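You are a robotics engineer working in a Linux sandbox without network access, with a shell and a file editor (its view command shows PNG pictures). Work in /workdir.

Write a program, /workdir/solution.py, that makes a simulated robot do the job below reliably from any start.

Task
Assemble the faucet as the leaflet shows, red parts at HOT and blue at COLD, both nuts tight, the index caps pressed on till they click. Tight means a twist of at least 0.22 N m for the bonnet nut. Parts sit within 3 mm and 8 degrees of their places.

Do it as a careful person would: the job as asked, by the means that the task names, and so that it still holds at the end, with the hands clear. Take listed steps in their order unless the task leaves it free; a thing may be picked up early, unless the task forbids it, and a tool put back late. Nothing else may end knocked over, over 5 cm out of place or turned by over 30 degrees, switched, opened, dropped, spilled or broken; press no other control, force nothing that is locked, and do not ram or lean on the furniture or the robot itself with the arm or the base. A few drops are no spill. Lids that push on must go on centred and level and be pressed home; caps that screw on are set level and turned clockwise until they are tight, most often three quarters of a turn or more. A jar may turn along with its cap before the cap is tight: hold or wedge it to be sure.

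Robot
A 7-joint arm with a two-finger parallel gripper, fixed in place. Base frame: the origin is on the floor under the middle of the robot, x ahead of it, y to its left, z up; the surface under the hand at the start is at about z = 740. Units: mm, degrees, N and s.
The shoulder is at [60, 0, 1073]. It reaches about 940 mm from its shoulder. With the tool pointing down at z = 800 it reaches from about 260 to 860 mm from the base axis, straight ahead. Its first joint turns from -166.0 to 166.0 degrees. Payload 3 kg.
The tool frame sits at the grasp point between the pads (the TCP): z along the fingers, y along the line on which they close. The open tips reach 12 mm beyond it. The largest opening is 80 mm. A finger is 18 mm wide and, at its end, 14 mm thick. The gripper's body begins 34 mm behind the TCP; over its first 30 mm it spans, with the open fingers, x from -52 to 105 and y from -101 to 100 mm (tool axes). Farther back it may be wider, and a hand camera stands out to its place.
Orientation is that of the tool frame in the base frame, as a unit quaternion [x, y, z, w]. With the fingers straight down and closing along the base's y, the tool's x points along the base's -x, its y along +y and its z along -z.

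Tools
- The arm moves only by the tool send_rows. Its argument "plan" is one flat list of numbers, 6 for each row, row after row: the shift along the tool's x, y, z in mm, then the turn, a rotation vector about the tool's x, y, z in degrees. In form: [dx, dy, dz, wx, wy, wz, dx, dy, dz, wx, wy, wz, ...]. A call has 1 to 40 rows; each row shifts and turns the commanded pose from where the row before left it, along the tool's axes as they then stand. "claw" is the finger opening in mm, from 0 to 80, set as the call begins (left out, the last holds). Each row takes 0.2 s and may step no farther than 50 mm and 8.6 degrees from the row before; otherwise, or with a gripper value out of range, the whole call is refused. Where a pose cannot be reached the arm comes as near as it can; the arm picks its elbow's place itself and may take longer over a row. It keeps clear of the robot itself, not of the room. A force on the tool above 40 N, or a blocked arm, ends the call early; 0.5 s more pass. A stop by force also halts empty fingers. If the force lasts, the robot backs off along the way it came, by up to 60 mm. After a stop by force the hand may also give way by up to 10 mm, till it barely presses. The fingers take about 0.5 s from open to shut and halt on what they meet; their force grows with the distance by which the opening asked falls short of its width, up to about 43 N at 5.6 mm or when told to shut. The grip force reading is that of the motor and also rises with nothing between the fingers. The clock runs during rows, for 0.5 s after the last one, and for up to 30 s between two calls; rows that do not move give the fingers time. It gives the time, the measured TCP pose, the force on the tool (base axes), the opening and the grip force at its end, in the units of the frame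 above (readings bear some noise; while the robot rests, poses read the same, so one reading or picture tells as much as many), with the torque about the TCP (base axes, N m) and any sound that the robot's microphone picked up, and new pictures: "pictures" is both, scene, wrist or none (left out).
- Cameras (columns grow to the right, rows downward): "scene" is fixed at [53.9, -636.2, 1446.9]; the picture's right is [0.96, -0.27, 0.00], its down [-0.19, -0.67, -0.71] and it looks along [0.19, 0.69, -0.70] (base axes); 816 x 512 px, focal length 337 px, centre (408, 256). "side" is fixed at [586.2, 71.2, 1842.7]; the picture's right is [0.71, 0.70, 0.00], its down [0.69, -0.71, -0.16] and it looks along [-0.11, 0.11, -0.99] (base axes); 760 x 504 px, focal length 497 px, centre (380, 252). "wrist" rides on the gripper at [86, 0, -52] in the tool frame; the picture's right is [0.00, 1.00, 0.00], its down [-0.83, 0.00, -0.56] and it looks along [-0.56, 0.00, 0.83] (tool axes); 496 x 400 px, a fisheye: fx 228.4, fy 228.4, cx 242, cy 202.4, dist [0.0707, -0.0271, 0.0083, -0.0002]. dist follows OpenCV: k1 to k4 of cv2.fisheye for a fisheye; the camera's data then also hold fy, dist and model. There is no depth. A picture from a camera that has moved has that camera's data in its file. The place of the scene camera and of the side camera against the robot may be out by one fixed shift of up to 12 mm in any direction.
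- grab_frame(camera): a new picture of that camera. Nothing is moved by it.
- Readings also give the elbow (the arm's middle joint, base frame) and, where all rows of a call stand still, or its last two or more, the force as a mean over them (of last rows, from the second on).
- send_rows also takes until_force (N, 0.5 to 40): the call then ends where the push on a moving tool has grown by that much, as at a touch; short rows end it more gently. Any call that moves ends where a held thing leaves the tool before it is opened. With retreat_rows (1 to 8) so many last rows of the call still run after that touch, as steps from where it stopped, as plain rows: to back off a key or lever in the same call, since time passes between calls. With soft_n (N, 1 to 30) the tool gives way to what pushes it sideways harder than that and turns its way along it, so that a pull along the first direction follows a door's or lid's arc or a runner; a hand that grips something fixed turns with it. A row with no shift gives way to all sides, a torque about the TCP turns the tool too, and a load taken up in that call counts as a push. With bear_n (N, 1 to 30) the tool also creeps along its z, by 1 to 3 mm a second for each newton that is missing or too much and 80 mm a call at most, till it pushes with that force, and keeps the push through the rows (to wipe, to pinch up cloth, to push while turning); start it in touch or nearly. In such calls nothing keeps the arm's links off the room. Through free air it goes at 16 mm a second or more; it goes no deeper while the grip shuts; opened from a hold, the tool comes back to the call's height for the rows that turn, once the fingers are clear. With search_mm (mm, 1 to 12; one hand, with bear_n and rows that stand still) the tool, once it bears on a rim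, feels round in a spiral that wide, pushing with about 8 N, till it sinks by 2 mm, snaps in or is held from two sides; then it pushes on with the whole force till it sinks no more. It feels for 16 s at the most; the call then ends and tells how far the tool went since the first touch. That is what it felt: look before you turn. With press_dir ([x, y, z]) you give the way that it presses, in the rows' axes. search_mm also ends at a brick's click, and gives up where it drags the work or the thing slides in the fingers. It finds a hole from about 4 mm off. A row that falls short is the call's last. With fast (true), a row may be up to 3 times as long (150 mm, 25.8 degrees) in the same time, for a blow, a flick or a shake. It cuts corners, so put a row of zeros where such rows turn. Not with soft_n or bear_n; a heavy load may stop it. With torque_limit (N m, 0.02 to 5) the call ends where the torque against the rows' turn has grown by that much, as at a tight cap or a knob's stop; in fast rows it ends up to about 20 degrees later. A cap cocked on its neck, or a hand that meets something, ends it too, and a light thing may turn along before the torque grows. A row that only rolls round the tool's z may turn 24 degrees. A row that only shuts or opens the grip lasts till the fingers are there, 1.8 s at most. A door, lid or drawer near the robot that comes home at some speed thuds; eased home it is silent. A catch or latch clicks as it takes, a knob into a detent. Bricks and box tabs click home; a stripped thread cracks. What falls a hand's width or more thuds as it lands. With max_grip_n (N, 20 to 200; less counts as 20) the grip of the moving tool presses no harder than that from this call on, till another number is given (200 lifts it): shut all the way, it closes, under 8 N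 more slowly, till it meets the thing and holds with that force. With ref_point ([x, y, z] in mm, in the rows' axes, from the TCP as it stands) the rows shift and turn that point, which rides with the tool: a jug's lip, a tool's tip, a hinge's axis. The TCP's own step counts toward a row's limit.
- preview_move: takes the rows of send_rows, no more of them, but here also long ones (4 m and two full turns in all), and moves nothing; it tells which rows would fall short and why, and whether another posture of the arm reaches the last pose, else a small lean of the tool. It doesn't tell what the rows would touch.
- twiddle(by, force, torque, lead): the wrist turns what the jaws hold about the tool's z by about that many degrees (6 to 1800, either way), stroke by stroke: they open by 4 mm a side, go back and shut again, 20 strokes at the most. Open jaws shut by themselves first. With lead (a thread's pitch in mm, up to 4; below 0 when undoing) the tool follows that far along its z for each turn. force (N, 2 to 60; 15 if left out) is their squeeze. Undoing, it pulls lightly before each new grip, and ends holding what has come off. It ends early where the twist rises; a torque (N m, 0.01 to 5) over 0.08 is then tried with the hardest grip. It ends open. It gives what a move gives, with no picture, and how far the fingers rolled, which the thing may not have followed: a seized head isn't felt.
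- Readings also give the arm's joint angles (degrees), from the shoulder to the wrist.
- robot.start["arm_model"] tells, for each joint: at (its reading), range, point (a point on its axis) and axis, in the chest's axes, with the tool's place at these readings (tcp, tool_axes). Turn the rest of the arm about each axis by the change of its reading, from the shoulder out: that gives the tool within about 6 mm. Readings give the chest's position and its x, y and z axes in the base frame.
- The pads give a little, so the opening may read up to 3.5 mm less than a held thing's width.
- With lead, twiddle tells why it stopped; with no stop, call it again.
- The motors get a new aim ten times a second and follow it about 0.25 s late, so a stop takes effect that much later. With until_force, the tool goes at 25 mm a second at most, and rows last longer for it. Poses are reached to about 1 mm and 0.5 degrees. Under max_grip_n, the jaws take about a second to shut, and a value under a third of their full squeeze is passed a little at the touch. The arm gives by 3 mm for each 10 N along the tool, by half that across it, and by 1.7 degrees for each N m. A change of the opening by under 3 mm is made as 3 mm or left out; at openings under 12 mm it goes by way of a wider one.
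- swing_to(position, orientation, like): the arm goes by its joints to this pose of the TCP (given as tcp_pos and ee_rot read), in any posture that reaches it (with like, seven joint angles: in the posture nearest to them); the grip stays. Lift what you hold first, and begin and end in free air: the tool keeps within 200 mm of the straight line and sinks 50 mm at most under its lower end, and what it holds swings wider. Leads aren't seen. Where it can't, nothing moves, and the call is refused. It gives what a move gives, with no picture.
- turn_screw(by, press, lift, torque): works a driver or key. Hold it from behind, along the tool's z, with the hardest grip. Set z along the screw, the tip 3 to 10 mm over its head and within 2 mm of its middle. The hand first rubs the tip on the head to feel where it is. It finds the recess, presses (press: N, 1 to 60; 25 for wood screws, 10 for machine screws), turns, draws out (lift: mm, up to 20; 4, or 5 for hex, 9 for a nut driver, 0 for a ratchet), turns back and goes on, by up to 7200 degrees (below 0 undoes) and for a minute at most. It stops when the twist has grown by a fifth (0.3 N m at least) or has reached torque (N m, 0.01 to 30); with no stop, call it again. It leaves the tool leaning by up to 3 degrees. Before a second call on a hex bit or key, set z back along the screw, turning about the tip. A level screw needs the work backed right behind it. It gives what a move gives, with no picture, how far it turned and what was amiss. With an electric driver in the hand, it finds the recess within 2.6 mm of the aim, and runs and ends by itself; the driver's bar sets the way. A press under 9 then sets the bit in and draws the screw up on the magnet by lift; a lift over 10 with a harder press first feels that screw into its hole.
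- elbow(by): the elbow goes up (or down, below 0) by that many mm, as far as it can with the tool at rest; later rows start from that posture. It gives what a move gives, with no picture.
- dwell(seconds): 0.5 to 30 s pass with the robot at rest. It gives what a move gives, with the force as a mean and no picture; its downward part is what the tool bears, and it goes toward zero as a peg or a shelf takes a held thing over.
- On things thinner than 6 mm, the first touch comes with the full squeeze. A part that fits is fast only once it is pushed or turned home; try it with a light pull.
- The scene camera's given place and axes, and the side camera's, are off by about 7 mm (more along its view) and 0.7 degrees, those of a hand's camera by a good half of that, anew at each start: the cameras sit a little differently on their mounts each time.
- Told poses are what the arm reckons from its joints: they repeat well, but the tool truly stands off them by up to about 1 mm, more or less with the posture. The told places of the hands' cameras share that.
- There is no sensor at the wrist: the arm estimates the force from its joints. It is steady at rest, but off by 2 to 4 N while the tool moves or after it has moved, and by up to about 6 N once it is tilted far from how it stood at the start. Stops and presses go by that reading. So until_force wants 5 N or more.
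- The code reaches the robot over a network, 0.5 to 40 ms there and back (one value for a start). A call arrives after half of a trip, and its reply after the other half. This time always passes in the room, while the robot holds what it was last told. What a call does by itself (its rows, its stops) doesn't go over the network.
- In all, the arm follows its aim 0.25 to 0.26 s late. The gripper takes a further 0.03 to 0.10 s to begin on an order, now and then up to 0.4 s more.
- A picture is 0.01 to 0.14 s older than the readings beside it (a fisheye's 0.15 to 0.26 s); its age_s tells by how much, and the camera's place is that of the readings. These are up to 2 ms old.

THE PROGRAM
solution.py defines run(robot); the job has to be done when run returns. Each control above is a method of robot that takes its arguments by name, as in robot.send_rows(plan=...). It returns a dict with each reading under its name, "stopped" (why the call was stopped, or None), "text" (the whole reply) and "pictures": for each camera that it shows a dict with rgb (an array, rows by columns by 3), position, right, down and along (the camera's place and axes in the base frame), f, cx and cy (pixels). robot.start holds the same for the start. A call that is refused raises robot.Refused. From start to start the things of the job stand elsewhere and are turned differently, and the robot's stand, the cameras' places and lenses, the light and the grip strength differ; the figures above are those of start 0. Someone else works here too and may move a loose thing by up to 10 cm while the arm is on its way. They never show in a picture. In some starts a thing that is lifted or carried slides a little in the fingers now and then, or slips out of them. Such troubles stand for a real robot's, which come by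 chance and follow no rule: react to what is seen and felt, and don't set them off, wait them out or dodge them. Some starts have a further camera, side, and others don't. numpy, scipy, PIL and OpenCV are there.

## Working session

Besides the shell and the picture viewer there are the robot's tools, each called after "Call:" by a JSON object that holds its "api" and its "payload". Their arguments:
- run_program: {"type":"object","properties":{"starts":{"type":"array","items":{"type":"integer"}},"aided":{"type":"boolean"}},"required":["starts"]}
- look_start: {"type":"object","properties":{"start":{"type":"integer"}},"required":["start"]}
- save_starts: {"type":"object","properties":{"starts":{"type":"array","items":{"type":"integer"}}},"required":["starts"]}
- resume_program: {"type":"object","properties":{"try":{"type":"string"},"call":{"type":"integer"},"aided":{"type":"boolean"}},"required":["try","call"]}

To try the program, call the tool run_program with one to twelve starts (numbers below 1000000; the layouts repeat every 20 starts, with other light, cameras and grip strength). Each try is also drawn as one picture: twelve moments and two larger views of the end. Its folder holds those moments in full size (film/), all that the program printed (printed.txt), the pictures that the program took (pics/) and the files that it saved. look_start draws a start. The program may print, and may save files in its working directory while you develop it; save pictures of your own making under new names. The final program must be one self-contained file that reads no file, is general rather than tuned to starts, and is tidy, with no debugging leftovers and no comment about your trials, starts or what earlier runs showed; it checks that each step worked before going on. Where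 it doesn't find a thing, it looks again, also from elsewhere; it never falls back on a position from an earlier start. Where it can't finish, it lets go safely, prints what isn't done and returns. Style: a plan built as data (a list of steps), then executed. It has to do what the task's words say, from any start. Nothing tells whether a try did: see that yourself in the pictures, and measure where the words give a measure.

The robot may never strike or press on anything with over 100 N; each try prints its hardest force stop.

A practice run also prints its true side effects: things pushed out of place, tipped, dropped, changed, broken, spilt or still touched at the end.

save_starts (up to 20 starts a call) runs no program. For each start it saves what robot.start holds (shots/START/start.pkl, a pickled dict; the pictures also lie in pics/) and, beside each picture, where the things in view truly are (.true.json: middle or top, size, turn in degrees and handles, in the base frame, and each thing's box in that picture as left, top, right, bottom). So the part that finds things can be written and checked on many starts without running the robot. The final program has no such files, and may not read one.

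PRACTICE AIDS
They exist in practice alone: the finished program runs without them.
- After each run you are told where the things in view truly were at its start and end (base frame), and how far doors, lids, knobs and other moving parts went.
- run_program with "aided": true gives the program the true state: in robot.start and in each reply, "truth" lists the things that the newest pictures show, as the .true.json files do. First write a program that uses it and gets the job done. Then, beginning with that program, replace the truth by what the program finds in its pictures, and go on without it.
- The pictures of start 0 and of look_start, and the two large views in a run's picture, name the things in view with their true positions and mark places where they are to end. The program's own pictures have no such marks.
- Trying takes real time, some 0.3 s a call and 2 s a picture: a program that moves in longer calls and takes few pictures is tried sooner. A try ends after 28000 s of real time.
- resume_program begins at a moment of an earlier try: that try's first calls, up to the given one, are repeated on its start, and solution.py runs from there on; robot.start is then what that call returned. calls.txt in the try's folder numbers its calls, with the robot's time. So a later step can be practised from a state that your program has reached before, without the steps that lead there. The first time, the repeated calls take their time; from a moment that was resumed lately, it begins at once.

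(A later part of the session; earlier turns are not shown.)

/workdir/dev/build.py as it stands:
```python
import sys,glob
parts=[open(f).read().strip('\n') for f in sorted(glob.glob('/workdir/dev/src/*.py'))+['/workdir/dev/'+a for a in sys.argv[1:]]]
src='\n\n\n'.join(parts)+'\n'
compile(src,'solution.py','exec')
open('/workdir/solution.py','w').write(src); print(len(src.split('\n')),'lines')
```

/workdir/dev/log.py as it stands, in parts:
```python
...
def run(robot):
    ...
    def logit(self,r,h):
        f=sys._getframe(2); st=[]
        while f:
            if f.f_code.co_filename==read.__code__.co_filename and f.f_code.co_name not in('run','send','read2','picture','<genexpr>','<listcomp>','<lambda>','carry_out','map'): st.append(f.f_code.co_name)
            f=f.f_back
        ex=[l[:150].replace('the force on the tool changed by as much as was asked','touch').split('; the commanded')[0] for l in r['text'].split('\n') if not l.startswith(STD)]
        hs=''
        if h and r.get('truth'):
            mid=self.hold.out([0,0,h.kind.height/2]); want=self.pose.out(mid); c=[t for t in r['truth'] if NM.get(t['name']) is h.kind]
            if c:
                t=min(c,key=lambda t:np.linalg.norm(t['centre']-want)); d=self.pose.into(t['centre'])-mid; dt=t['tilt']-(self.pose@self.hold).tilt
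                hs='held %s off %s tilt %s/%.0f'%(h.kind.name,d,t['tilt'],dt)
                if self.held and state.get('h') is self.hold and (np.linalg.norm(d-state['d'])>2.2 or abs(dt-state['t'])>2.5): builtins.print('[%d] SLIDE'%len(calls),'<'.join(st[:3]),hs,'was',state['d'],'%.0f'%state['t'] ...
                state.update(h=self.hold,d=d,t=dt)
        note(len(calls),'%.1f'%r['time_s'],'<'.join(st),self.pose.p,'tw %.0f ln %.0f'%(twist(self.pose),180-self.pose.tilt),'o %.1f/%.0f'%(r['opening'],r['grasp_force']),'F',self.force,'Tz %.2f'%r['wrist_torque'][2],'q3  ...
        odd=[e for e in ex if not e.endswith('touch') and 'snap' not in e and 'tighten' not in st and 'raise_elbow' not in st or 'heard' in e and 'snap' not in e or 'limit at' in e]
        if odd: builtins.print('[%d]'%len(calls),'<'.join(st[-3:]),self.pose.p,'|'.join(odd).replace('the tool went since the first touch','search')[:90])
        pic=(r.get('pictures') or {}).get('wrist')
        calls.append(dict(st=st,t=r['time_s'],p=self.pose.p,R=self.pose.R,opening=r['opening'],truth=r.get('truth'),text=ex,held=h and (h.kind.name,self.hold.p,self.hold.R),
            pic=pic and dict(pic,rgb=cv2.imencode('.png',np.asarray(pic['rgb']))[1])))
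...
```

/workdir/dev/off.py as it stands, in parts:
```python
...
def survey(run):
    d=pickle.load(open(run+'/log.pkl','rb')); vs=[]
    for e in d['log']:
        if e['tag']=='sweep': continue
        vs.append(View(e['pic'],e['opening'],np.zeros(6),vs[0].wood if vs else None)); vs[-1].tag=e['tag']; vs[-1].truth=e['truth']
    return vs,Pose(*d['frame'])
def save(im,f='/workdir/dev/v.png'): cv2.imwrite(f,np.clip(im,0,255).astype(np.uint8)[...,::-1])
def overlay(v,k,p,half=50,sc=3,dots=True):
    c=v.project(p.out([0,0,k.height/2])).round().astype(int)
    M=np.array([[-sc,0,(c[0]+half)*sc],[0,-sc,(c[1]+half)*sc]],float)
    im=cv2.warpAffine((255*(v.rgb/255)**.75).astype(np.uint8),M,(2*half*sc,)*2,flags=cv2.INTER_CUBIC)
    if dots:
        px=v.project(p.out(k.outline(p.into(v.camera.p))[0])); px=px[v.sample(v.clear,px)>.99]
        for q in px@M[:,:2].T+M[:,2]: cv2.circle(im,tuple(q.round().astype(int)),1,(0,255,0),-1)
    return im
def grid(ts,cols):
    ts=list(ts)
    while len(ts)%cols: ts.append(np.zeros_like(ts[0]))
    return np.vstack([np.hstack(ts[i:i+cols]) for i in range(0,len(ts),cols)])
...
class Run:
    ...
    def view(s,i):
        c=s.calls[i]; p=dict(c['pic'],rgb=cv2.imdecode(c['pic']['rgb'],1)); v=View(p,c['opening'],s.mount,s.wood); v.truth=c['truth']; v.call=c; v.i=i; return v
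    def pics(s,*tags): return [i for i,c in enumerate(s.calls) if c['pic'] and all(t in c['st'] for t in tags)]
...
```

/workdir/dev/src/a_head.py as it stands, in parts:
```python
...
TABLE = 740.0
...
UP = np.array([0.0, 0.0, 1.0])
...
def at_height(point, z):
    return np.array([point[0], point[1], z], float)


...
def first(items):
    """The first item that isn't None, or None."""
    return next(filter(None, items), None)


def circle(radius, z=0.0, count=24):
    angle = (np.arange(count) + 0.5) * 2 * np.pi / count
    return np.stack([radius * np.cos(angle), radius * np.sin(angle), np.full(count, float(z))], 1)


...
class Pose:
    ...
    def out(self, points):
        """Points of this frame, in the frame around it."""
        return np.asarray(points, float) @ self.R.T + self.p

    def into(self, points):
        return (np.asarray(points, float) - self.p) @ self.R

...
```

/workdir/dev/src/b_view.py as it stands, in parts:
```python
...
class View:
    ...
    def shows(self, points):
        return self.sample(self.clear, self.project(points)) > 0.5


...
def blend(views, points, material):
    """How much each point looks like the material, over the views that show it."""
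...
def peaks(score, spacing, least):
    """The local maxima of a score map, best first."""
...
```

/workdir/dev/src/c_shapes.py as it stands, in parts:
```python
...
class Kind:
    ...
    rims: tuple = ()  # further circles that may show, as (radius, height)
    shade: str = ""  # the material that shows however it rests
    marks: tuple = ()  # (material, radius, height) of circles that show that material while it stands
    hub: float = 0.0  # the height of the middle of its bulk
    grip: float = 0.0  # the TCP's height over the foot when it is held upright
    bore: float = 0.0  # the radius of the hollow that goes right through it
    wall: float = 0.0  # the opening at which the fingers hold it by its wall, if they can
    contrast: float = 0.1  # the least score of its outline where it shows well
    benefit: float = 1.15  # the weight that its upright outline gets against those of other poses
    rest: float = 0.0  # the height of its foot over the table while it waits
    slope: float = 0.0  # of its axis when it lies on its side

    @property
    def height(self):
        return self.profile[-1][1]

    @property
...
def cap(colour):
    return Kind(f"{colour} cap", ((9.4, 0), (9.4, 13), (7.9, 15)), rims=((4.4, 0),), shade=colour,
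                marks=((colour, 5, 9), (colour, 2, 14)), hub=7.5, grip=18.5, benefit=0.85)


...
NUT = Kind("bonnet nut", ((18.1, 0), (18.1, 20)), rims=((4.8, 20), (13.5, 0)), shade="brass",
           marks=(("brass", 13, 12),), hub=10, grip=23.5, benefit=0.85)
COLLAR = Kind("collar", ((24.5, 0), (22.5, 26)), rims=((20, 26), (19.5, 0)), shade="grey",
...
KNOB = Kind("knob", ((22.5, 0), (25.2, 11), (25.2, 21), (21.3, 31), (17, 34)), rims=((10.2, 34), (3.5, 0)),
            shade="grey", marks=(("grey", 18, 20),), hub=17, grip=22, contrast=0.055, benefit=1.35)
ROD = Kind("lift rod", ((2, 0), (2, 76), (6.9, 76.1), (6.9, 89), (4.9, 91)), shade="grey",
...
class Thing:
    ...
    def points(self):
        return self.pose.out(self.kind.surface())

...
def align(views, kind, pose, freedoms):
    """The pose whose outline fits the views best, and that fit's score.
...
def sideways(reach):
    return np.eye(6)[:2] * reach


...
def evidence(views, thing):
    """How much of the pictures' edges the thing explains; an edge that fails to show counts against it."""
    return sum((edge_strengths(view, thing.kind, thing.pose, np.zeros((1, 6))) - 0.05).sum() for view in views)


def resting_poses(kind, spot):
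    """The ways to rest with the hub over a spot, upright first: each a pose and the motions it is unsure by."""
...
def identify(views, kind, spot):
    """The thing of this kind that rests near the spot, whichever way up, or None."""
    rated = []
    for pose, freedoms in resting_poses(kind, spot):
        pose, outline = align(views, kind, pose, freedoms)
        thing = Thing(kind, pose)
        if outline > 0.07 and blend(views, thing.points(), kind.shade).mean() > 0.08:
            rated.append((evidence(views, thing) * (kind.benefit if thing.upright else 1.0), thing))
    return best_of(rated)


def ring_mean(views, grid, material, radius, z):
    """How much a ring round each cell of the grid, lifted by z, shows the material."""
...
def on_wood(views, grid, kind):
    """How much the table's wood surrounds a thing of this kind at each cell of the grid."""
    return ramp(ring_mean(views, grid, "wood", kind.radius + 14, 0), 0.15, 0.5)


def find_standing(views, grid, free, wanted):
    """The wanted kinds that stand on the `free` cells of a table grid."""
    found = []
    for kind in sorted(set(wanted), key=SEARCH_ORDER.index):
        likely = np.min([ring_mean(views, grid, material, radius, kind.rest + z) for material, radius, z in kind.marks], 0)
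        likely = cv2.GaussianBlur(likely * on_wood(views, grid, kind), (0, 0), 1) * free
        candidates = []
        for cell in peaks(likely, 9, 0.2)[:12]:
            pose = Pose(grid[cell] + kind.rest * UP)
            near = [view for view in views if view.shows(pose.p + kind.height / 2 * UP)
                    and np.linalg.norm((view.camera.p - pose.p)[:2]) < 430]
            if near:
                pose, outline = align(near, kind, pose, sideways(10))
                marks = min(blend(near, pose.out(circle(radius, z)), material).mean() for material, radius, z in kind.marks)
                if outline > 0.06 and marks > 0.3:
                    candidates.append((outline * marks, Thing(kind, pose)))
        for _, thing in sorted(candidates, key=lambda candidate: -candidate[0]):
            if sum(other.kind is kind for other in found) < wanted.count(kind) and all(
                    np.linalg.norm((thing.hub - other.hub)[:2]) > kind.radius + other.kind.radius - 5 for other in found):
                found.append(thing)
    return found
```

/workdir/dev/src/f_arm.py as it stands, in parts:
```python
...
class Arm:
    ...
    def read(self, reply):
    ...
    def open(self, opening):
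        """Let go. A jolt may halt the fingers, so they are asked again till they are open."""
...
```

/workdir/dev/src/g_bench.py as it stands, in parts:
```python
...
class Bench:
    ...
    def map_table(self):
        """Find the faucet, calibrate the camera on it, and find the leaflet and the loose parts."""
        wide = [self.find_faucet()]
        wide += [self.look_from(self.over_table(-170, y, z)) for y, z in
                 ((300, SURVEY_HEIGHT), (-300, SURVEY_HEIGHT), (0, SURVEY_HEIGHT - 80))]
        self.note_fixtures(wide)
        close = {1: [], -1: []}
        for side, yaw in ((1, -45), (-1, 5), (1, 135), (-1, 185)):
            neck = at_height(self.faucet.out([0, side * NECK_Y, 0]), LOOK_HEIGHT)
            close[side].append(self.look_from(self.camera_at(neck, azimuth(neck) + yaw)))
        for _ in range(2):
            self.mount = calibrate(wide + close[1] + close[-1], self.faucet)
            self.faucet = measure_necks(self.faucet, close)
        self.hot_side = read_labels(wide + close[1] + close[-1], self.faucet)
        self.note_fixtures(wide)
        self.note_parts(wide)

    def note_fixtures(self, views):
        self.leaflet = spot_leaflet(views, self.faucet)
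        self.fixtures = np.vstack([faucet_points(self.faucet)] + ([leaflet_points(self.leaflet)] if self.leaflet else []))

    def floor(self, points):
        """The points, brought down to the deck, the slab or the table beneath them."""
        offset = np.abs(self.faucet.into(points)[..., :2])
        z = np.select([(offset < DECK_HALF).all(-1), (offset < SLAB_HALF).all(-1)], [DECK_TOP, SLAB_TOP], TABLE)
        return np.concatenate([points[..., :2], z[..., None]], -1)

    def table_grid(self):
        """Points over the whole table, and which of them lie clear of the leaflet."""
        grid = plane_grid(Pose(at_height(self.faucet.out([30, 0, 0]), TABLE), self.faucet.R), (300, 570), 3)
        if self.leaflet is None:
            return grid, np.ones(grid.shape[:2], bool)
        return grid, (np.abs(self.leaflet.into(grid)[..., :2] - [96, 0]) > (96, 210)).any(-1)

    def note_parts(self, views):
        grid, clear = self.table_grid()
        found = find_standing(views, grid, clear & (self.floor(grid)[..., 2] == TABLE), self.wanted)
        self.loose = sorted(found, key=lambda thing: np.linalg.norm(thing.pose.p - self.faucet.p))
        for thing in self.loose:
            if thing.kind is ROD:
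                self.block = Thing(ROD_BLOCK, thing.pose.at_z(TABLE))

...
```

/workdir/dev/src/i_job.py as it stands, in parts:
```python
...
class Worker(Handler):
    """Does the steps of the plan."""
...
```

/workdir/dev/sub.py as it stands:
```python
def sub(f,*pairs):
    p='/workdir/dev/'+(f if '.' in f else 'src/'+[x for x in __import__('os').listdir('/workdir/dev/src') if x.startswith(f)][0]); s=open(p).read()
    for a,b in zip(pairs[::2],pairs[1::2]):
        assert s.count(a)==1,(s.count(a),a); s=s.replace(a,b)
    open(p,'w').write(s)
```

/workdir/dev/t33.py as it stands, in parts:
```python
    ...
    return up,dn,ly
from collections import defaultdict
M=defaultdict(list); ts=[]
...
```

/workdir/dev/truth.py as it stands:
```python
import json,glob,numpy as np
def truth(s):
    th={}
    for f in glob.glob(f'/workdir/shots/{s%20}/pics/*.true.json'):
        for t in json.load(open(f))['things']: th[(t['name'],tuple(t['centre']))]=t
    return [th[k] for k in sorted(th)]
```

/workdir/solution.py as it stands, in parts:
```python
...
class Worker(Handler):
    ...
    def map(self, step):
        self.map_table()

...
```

View /workdir/dev/v.png

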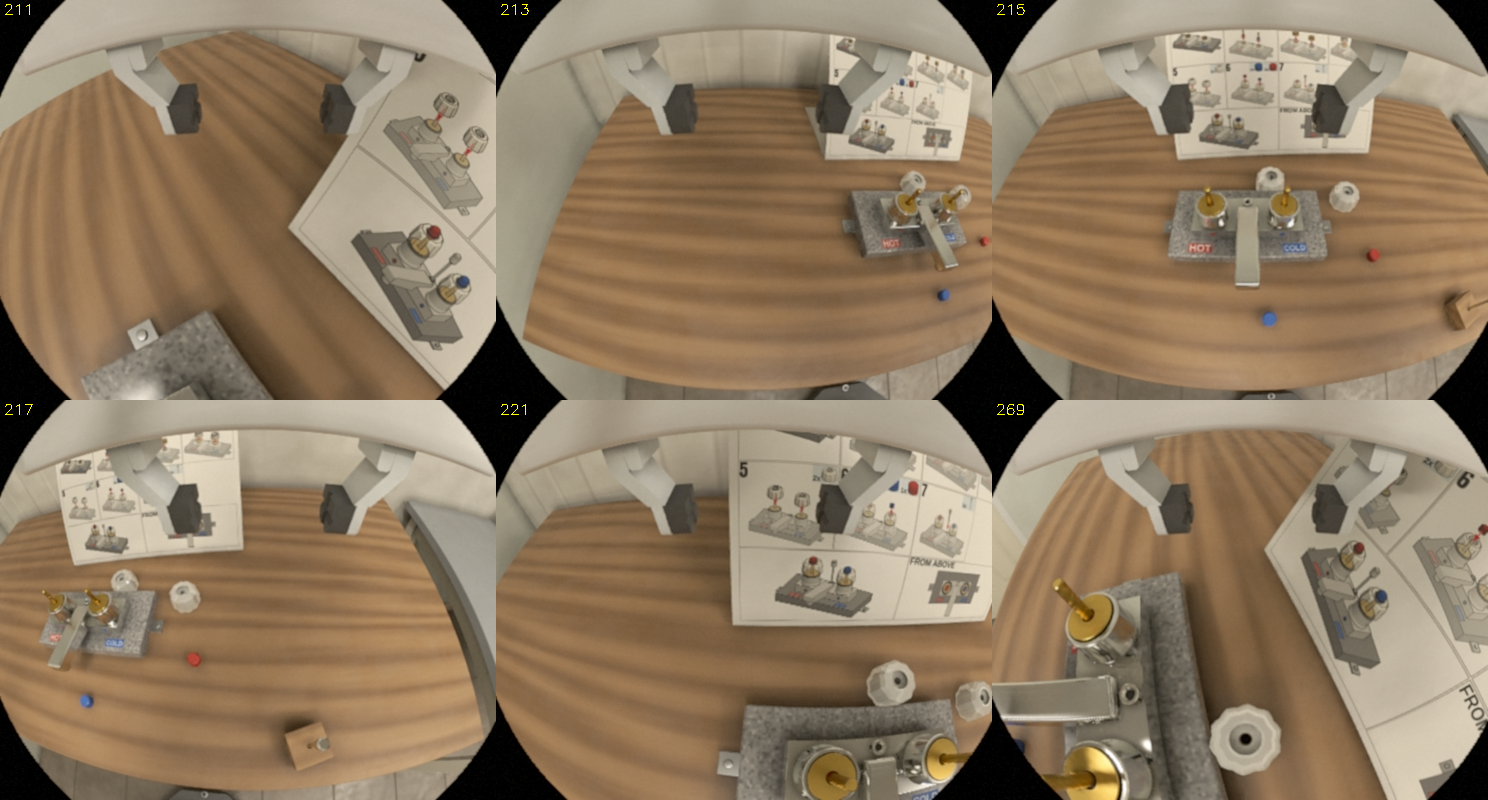

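```bash
cd /workdir/dev; cat > t35.py <<'E'
from off import *
def bench(r):
    w=Worker.__new__(Worker); w.faucet=r.frame; w.leaflet=r.leaflet; w.mount=r.mount; w.loose=[]; w.fitted=[]; return w
if __name__=='__main__':
    r=Run('027_start122'); w=bench(r)
    grid_,clear=w.table_grid(); free=clear&(w.floor(grid_)[...,2]==TABLE)
    for idx in ([i for i in r.pics('map_table') if r.calls[i]['p'][2]>940][-4:],[213,215,217]):
        views=[r.view(i) for i in idx]; kind=KNOB
        m=np.min([ring_mean(views, grid_, material, radius, kind.rest + z) for material, radius, z in kind.marks], 0); ow=on_wood(views, grid_, kind)
        likely = cv2.GaussianBlur(m*ow, (0, 0), 1) * free
        print(idx)
        for cell in peaks(likely, 9, 0.2)[:22]:
            pose = Pose(grid_[cell] + kind.rest * UP)
            near = [view for view in views if view.shows(pose.p + kind.height / 2 * UP) and np.linalg.norm((view.camera.p - pose.p)[:2]) < 430]
            if near:
                pose, outline = align(near, kind, pose, sideways(10))
                marks = min(blend(near, pose.out(circle(radius, z)), material).mean() for material, radius, z in kind.marks)
                print(pose.p,r.frame.into(pose.p),'lk %.2f m %.2f ow %.2f n %d outl %.3f marks %.2f'%(likely[cell],m[cell],ow[cell],len(near),outline,marks))
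    save(np.hstack([np.dstack([x*255]*3) for x in (m,ow,likely)])[::-1,::-1])
E
python t35.py
```

```text
[3, 5, 7, 9]
[-146.24  681.18  740.  ] [-262.43  495.15  -25.  ] lk 1.00 m 1.00 ow 1.00 n 1 outl 0.040 marks 0.92
[-207.25  740.65  740.  ] [-263.52  580.35  -25.  ] lk 1.00 m 1.00 ow 1.00 n 1 outl 0.037 marks 0.58
[-184.19  717.99  740.  ] [-263.24  548.02  -25.  ] lk 1.00 m 1.00 ow 1.00 n 1 outl 0.028 marks 0.87
[147.7 383.5 740. ] [-265.08   76.81  -25.  ] lk 1.00 m 1.00 ow 1.00 n 1 outl 0.027 marks 1.00
[137.67 392.51 740.  ] [-265.8    90.28  -25.  ] lk 1.00 m 1.00 ow 1.00 n 1 outl 0.039 marks 1.00
[569.4  -39.22 740.  ] [-265.8  -520.28  -25.  ] lk 1.00 m 1.00 ow 1.00 n 1 outl 0.043 marks 1.00
[550.81 428.95 740.  ] [  52.1  -176.09  -25.  ] lk 0.98 m 1.00 ow 1.00 n 3 outl 0.140 marks 1.00
[706.83 477.93 740.  ] [ 197.05 -251.77  -25.  ] lk 0.96 m 0.98 ow 1.00 n 2 outl 0.053 marks 1.00
[424.15 722.16 740.  ] [169.87 120.8  -25.  ] lk 0.92 m 0.96 ow 1.00 n 3 outl 0.049 marks 1.00
[609.28 541.77 740.  ] [ 173.22 -137.65  -25.  ] lk 0.91 m 0.97 ow 0.98 n 3 outl 0.044 marks 0.95
[500.6  654.38 740.  ] [176.01  18.82 -25.  ] lk 0.87 m 0.97 ow 0.93 n 2 outl 0.027 marks 1.00
[275.47 254.87 740.  ] [-265.69 -104.48  -25.  ] lk 0.81 m 0.81 ow 1.00 n 1 outl 0.036 marks 0.58
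[479.29 548.03 740.  ] [ 85.74 -41.32 -25.  ] lk 0.81 m 0.88 ow 0.96 n 3 outl 0.138 marks 1.00
[539.47 614.96 740.  ] [175.61 -36.54 -25.  ] lk 0.78 m 0.99 ow 0.82 n 3 outl 0.035 marks 1.00
[716.97 486.09 740.  ] [ 210.   -253.17  -25.  ] lk 0.70 m 0.80 ow 0.90 n 2 outl 0.035 marks 1.00
[333.01 460.17 740.  ] [-79.83   0.   -25.  ] lk 0.70 m 0.73 ow 1.00 n 4 outl 0.033 marks 0.47
[405.13 768.23 740.  ] [189.   166.83 -25.  ] lk 0.65 m 0.67 ow 1.00 n 2 outl 0.005 marks 0.26
[282.39 574.13 740.  ] [-35.04 116.37 -25.  ] lk 0.61 m 0.65 ow 1.00 n 3 outl 0.026 marks 0.65
[445.44 404.4  740.  ] [ -39.76 -118.93  -25.  ] lk 0.61 m 0.62 ow 1.00 n 3 outl 0.019 marks 0.61
[213, 215, 217]
[-144.44  674.97  740.  ] [-265.55  489.49  -25.  ] lk 1.00 m 1.00 ow 1.00 n 1 outl 0.042 marks 0.81
[529.33   0.31 740.  ] [-266.18 -463.99  -25.  ] lk 1.00 m 1.00 ow 1.00 n 1 outl 0.040 marks 0.67
[566.68 -36.41 740.  ] [-265.73 -516.37  -25.  ] lk 1.00 m 1.00 ow 1.00 n 1 outl 0.039 marks 1.00
[357.39 173.27 740.  ] [-265.46 -220.12  -25.  ] lk 1.00 m 1.00 ow 1.00 n 1 outl 0.035 marks 1.00
[144.7  387.68 740.  ] [-264.24   81.89  -25.  ] lk 0.99 m 1.00 ow 1.00 n 1 outl 0.027 marks 1.00
[163.31 367.3  740.  ] [-265.5    54.32  -25.  ] lk 0.99 m 0.99 ow 1.00 n 1 outl 0.030 marks 0.79
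[420.89 719.66 740.  ] [165.8  121.34 -25.  ] lk 0.98 m 1.00 ow 1.00 n 2 outl 0.064 marks 1.00
[700.89 470.99 740.  ] [ 187.96 -252.48  -25.  ] lk 0.96 m 0.98 ow 1.00 n 1 outl 0.052 marks 1.00
[608.23 548.37 740.  ] [ 177.15 -132.24  -25.  ] lk 0.92 m 0.99 ow 0.97 n 2 outl 0.036 marks 1.00
[646.54 512.85 740.  ] [ 179.13 -184.45  -25.  ] lk 0.92 m 0.99 ow 0.97 n 2 outl 0.044 marks 0.96
[496.81 666.41 740.  ] [181.83  30.   -25.  ] lk 0.92 m 0.99 ow 0.97 n 1 outl 0.036 marks 1.00
[450.05 670.26 740.  ] [151.49  65.79 -25.  ] lk 0.92 m 0.97 ow 0.99 n 2 outl 0.030 marks 0.66
[  6.27 526.51 740.  ] [-263.96  277.94  -25.  ] lk 0.91 m 0.91 ow 1.00 n 1 outl 0.050 marks 0.62
[551.13 428.81 740.  ] [  52.23 -176.41  -25.  ] lk 0.89 m 0.91 ow 1.00 n 2 outl 0.150 marks 1.00
[479.4  547.55 740.  ] [ 85.47 -41.73 -25.  ] lk 0.76 m 0.86 ow 0.95 n 2 outl 0.138 marks 1.00
[716.97 486.09 740.  ] [ 210.   -253.17  -25.  ] lk 0.70 m 0.80 ow 0.90 n 1 outl 0.032 marks 1.00
[428.93 744.43 740.  ] [189.   133.17 -25.  ] lk 0.67 m 0.68 ow 1.00 n 2 outl 0.007 marks 0.83
[281.93 573.75 740.  ] [-35.63 116.43 -25.  ] lk 0.65 m 0.65 ow 1.00 n 2 outl 0.027 marks 0.65
[333.01 460.17 740.  ] [-79.83   0.   -25.  ] lk 0.65 m 0.66 ow 1.00 n 3 outl 0.032 marks 0.34
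[447.56 406.47 740.  ] [ -36.8  -118.98  -25.  ] lk 0.64 m 0.64 ow 1.00 n 2 outl 0.010 marks 0.65
[369.92 418.52 740.  ] [-83.18 -55.56 -25.  ] lk 0.53 m 0.57 ow 0.99 n 3 outl 0.020 marks 0.28
```

```bash
cd /workdir/dev; python - <<'E'
from sub import sub
sub('c','peaks(likely, 9, 0.2)[:12]','peaks(likely, 9, 0.2)[:45]')
sub('g','> (96, 210)).any(-1)','> (104, 218)).any(-1)')
E
cat > t36.py <<'E'
from t35 import *
from multiprocessing import Pool
import time
def one(d):
    r=Run(d)
    if not r.frame: return ''
    w=bench(r); idx=[i for i in r.pics('map_table') if r.calls[i]['p'][2]>940][-4:]
    if len(idx)<4: return ''
    w.wanted=ALL; t0=time.time(); w.note_parts([r.view(i) for i in idx]); dt=time.time()-t0
    T=[t for t in truth(int(d.split('start')[1])) if t['name'] in NAMES]
    near=lambda t,th:NAMES[t['name']] is th.kind and np.linalg.norm((t['centre']-th.hub)[:2])<10
    return '%s %.1fs miss %s false %s'%(d[-12:],dt,[(t['name'],r.frame.into(t['centre']).round()[:2]) for t in T if not any(near(t,th) for th in w.loose)],[(th.kind.name,r.frame.into(th.hub).round()[:2]) for th in w.loose if not any(near(t,th) for t in T)])
if __name__=='__main__':
    print('\n'.join(filter(None,Pool(2).map(one,sorted(glob.glob('/workdir/runs/'+(sys.argv[1] if sys.argv[1:] else '02[567]')+'_*'))))))
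E
python t36.py
```

```text
/025_start83 3.6s miss [] false []
/025_start84 3.7s miss [] false []
/025_start87 3.1s miss [] false []
/025_start91 3.3s miss [] false []
/025_start92 3.7s miss [] false []
/025_start93 3.4s miss [] false []
/025_start95 3.5s miss [] false []
/025_start96 3.1s miss [] false []
/025_start97 3.3s miss [] false []
/025_start99 3.6s miss [] false []
026_start105 3.3s miss [('lift rod', array([-131., -380.]))] false []
026_start108 3.7s miss [] false []
026_start109 3.6s miss [] false []
026_start112 3.2s miss [('blue valve cartridge', array([ 72., -92.]))] false []
026_start113 3.3s miss [] false []
026_start114 3.7s miss [] false []
027_start120 3.3s miss [] false []
027_start121 3.3s miss [] false []
027_start122 3.1s miss [('blue valve cartridge', array([-199.,  351.]))] false []
027_start123 3.5s miss [] false []
027_start124 3.5s miss [] false []
027_start125 3.3s miss [] false []
027_start126 3.3s miss [] false []
027_start127 3.0s miss [('lift rod', array([-155., -364.]))] false []
027_start128 3.5s miss [] false []
027_start129 3.5s miss [] false []
```

```bash
cd /workdir/dev; cat > t37.py <<'E'
from t35 import *
ts=[]
for d,name in (('026_start105','lift rod'),('026_start112','blue valve cartridge'),('027_start122','blue valve cartridge'),('027_start127','lift rod')):
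    r=Run(d); w=bench(r); kind=NAMES[name]; t=[t for t in truth(int(d.split('start')[1])) if t['name']==name][0]
    views=[r.view(i) for i in [i for i in r.pics('map_table') if r.calls[i]['p'][2]>940][-4:]]
    grid_,clear=w.table_grid(); free=clear&(w.floor(grid_)[...,2]==TABLE)
    ms=[ring_mean(views, grid_, material, radius, kind.rest + z) for material, radius, z in kind.marks]; ow=on_wood(views, grid_, kind)
    cell=np.unravel_index(np.argmin(np.linalg.norm((grid_-t['centre'])[...,:2],axis=2)),grid_.shape[:2])
    pose=Pose(at_height(t['centre'],740+kind.rest))
    near = [view for view in views if view.shows(pose.p + kind.height / 2 * UP) and np.linalg.norm((view.camera.p - pose.p)[:2]) < 430]
    p2,o=align(near, kind, pose, sideways(10))
    print(d,name,[round(m[cell],2) for m in ms],ow[cell],free[cell],len(near),o,p2.p-pose.p,[[round(blend([v], pose.out(circle(radius, z)), material).mean(),2) for v in views] for material, radius, z in kind.marks])
    ts+=[overlay(v,kind,pose,30,4,False) for v in views]
save(grid(ts,4))
E
python t37.py
```

```text
026_start105 lift rod [np.float32(0.85), np.float32(1.0)] 1.0 True 2 0.04576652265804558 [ 10.64 -11.12   0.  ] [[np.float32(0.0), np.float32(0.0), np.float32(0.98), np.float32(0.0)], [np.float32(0.0), np.float32(0.0), np.float32(1.0), np.float32(0.0)]]
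026_start112 blue valve cartridge [np.float32(0.37), np.float32(0.75)] 0.42194963 True 3 0.10465542665926875 [-0.7  -0.46  0.  ] [[np.float32(0.48), np.float32(0.25), np.float32(0.48), np.float32(0.27)], [np.float32(0.95), np.float32(0.89), np.float32(0.95), np.float32(0.95)]]
027_start122 blue valve cartridge [np.float32(0.49), np.float32(0.25)] 1.0 True 1 0.18689167028183643 [1.1  1.29 0.  ] [[np.float32(0.12), np.float32(0.52), np.float32(0.0), np.float32(0.0)], [np.float32(0.0), np.float32(0.37), np.float32(0.0), np.float32(0.0)]]
027_start127 lift rod [np.float32(0.83), np.float32(1.0)] 1.0 True 2 0.05606265439076159 [ 2.74 -0.35  0.  ] [[np.float32(0.0), np.float32(0.0), np.float32(1.0), np.float32(0.0)], [np.float32(0.0), np.float32(0.0), np.float32(1.0), np.float32(0.0)]]
```

View /workdir/dev/v.png

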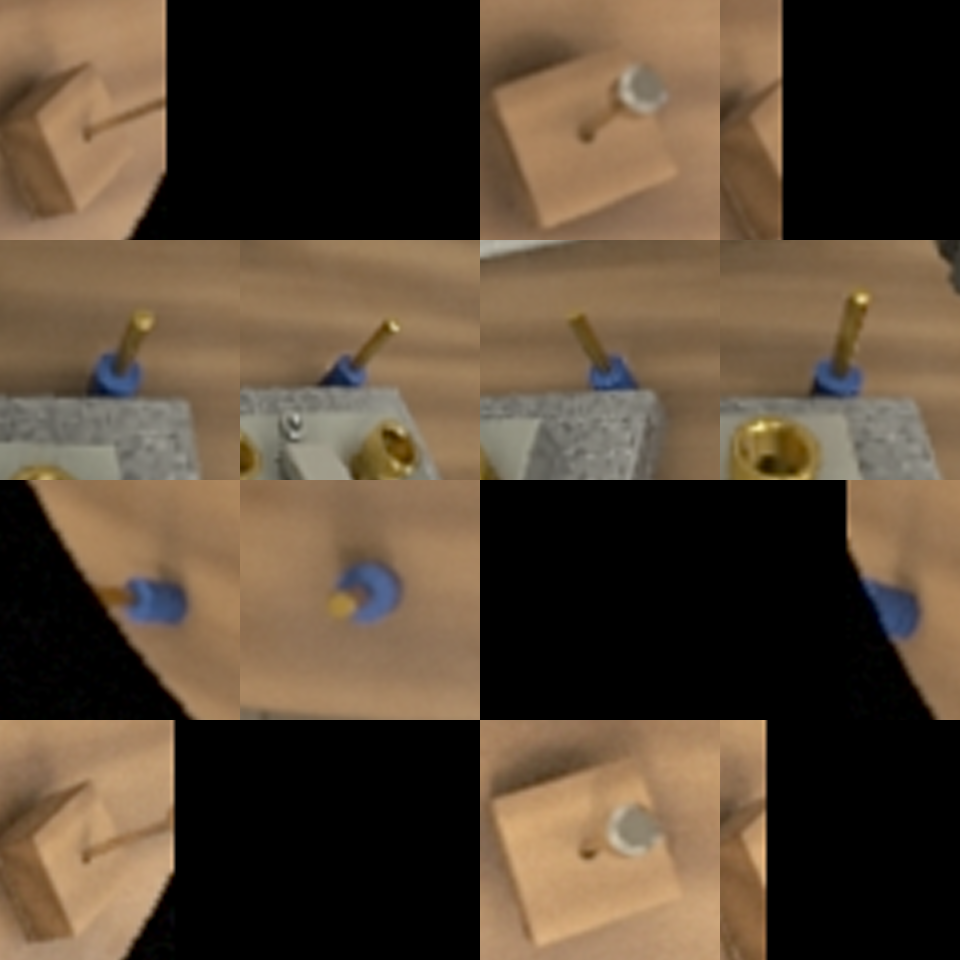

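```bash
cd /workdir/dev; python - <<'E'
from sub import sub
sub('c','''            near = [view for view in views if view.shows(pose.p + kind.height / 2 * UP)
''','''            near = [view for view in views if view.shows(pose.out([[0, 0, 0], [0, 0, kind.height]])).all()
''','''        for _, thing in sorted(candidates, key=lambda candidate: -candidate[0]):
            if sum(other.kind is kind for other in found) < wanted.count(kind) and all(
                    np.linalg.norm((thing.hub - other.hub)[:2]) > kind.radius + other.kind.radius - 5 for other in found):
                found.append(thing)
    return found''','''        found += [thing for _, thing in sorted(candidates, key=lambda candidate: -candidate[0])]
    return found


def sift(things, wanted):
    """The first of the things that make up the wanted kinds without standing in each other's places."""
    kept = []
    for thing in things:
        if sum(other.kind is thing.kind for other in kept) < wanted.count(thing.kind) and all(
                np.linalg.norm((thing.hub - other.hub)[:2]) > thing.kind.radius + other.kind.radius - 5 for other in kept):
            kept.append(thing)
    return kept''',
'''def find_standing(views, grid, free, wanted):
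    """The wanted kinds that stand on the `free` cells of a table grid."""''','''def find_standing(views, grid, free, wanted):
    """What looks like the wanted kinds, standing on the `free` cells of a table grid; the likeliest first."""''')
sub('g','''        found = find_standing(views, grid, clear & (self.floor(grid)[..., 2] == TABLE), self.wanted)
        self.loose = sorted(found, key''','''        found = find_standing(views, grid, clear & (self.floor(grid)[..., 2] == TABLE), self.wanted)
        self.loose = sorted(sift(found + self.loose, self.wanted), key''',
'''    def note_parts(self, views):
''','''    def note_parts(self, views):
        """Note the parts that the views show; those that they miss stay noted where they were."""
''',
'''        self.note_parts(wide)
''','''        self.note_parts(wide)
        for round_ in (1, 2):
            if len(self.loose) < len(self.wanted):
                self.survey(round_)
''')
sub('c','''            rated.append((evidence(views, thing) * (kind.benefit if thing.upright else 1.0), thing))''',
'''            rated.append((evidence(views, thing) * (1.0 if thing.upright or thing.lying else kind.flipped), thing))''',
'''    benefit: float = 1.15  # the weight that its upright outline gets against those of other poses''',
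'''    flipped: float = 0.87  # the weight that its upside-down outline gets against those of its other poses''',
'''hub=7.5, grip=18.5, benefit=0.85)''','''hub=7.5, grip=18.5, flipped=1.2)''',
'''hub=10, grip=23.5, benefit=0.85)''','''hub=10, grip=23.5, flipped=1.2)''',
'''benefit=1.35)''','''flipped=0.75)''')
E
python t36.py | grep -v "miss \[\] false \[\]"; cat > t38.py <<'E'
from off import *
from t33 import rate
E
sed -i 's/^from collections import defaultdict/if __name__!="__main__": raise SystemExit\nfrom collections import defaultdict/' t33.py
cat > t38.py <<'E'
from off import *
def rate(views,k,spot):
    R=[]
    for pose,fr in resting_poses(k,spot):
        pose,o=align(views,k,pose,fr); t=Thing(k,pose); R.append((evidence(views,t),o,blend(views,t.points(),k.shade).mean(),t))
    up=R[0]; dn=R[1] if len(R)==14 else None; ly=max(R[-12:],key=lambda r:r[0])
    return up,dn,ly
if __name__=='__main__':
  r=Run('027_start120'); ts=[]
  for i in (283,285,287,298,300,315,317,321,332,336,338,340,351):
    v=r.view(i); t=min([t for t in v.truth if 'knob' in t['name']],key=lambda t:t['centre'][2]); R=rate([v],KNOB,at_height(t['centre'],740))
    print(i,t['tilt'],t['centre'],*['%5.1f/%.2f/%.2f'%x[:3] for x in R],'ly off',(R[2][3].hub-t['centre']).round())
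    ts+=[overlay(v,KNOB,x[3].pose,45,2) for x in R]
  save(grid(ts,9))
E
python t38.py
```

```text
026_start112 3.1s miss [('blue valve cartridge', array([ 72., -92.]))] false []
027_start122 2.9s miss [('blue valve cartridge', array([-199.,  351.]))] false []
283 180 [744.0, -63.0, 757.0]   9.7/0.09/0.83  15.9/0.14/0.99   1.8/0.06/0.94 ly off [2. 0. 8.]
285 180 [744.0, -63.0, 757.0]  12.9/0.09/0.85  22.6/0.16/0.77  14.1/0.11/0.81 ly off [-2. -4.  8.]
287 180 [744.0, -63.0, 757.0]   8.9/0.08/0.88  20.0/0.14/0.78  11.0/0.10/0.81 ly off [-4.  1.  8.]
298 90 [641.0, -81.0, 765.0]   4.8/0.07/0.60   5.6/0.08/0.62   8.2/0.09/0.83 ly off [ 1. -0.  0.]
300 90 [641.0, -81.0, 765.0]   6.3/0.07/0.60   6.9/0.09/0.60   8.0/0.09/0.83 ly off [1. 0. 0.]
315 90 [640.0, -37.0, 765.0]   5.5/0.07/0.59   6.8/0.09/0.63   7.3/0.09/0.83 ly off [2. 0. 0.]
317 90 [640.0, -37.0, 765.0]   7.0/0.08/0.59   7.1/0.09/0.62   8.0/0.09/0.85 ly off [1. 0. 0.]
321 90 [640.0, -37.0, 765.0]   6.8/0.08/0.58   7.4/0.09/0.59   9.1/0.09/0.85 ly off [2. 1. 0.]
332 90 [637.0, -36.0, 765.0]   7.3/0.08/0.60   7.7/0.09/0.59   8.4/0.09/0.86 ly off [0. 0. 0.]
336 90 [637.0, -36.0, 765.0]   6.8/0.08/0.59   7.3/0.09/0.62   9.4/0.10/0.84 ly off [ 0. -0.  0.]
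338 90 [637.0, -36.0, 765.0]   9.9/0.08/0.79  14.7/0.12/0.90  20.2/0.14/0.86 ly off [ 0. -0.  0.]
340 90 [637.0, -36.0, 765.0]  18.8/0.11/0.78  16.4/0.13/0.74  21.3/0.13/0.90 ly off [-0.  1.  0.]
351 0 [637.0, -29.0, 757.0]  32.1/0.18/0.73  33.1/0.24/0.56  -0.5/0.05/0.71 ly off [-3. -1.  8.]
```

View /workdir/dev/v.png

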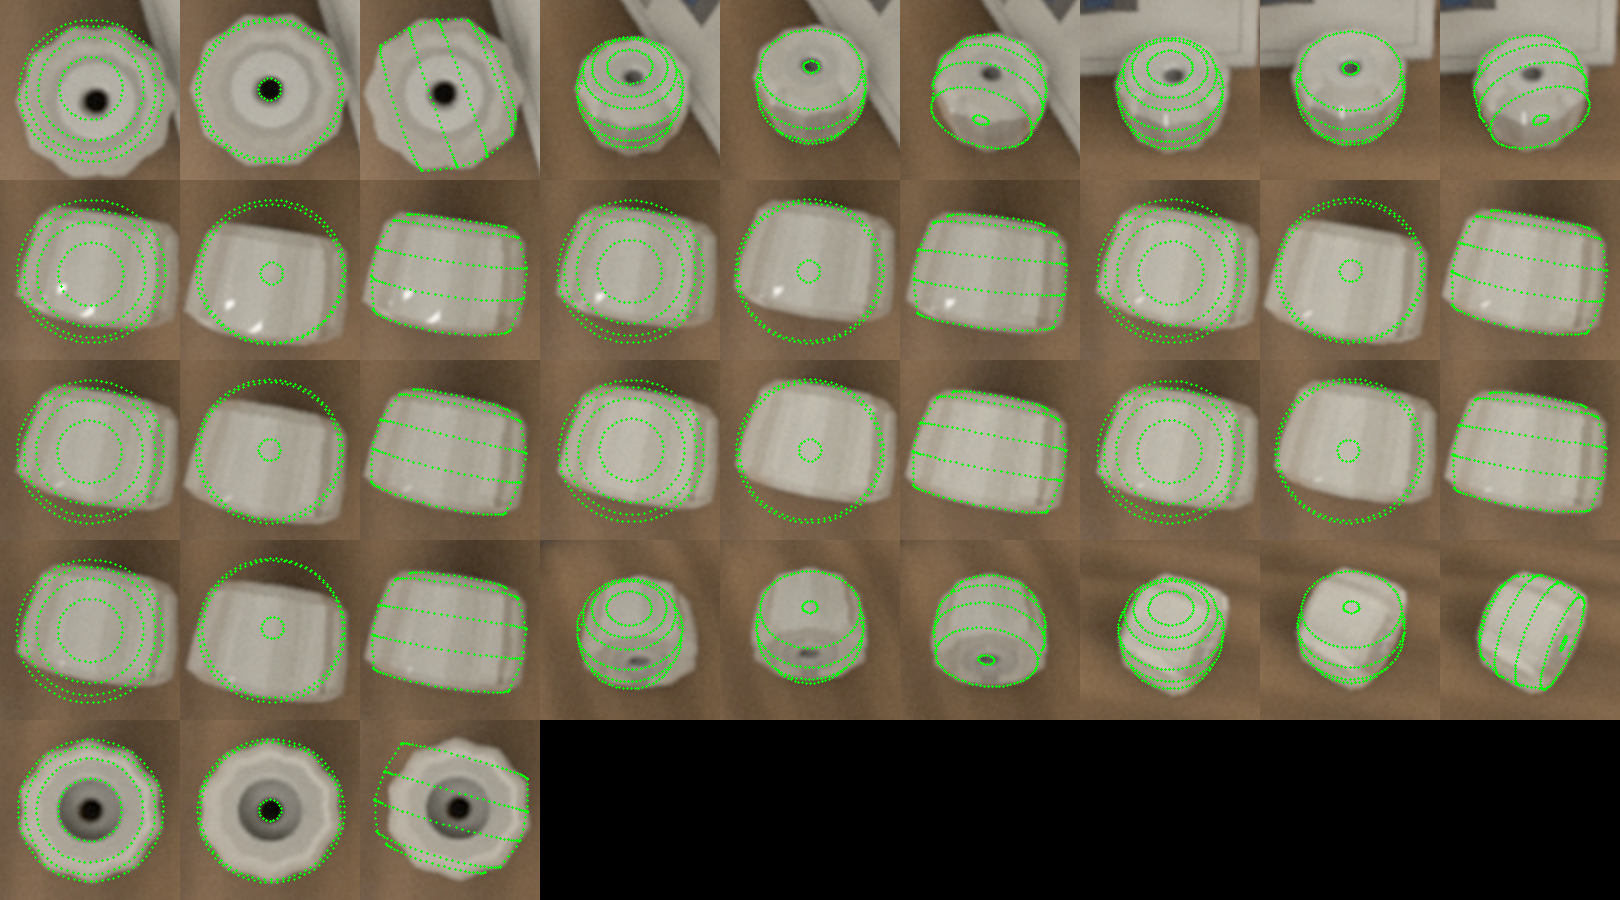

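```bash
cd /workdir/dev; python - <<'E'
from sub import sub
sub('log.py',"and 'tighten' not in st and","and ('tighten' not in st or 'open' not in st) and")
E
cat > t24.py <<'E'
from off import *
import sys
for n in sorted(glob.glob('/workdir/runs/%s_*'%sys.argv[1])):
    r=Run(n); L=open(n+'/log.txt').read().split('\n'); tz={int(l.split()[0]):float(l.split('Tz ')[1].split()[0]) for l in L if 'Tz ' in l}
    def nut(c): return min([t for t in c['truth'] if t['name']=='bonnet nut'],key=lambda t:np.linalg.norm((t['centre']-c['p'])[:2]))
    tot=None
    for i,c in enumerate(r.calls):
        if 'insert' in c['st'] and c['held'] and c['held'][0]=='bonnet nut': last=nut(c)['yaw']; tot=0; T=[]; g=''
        elif tot is not None and 'tighten' in c['st']:
            y=nut(c)['yaw']; tot+=(last-y+60)%360-60; last=y; z=nut(c)['centre'][2]
            if 'roll' in c['st']: T.append(tz[i]); g=[l for l in L if l.startswith('%d '%i)][0].split(' o ')[1].split()[0]
        elif tot:
            print(n[-3:],g,'tot %.0f z %.1f'%(tot,z),'n',len(T),*['%.0f'%(100*(t-np.mean(T[:6]))) for t in T[-11:]]); tot=None
E
python build.py log.py
```

```text
1404 lines
```

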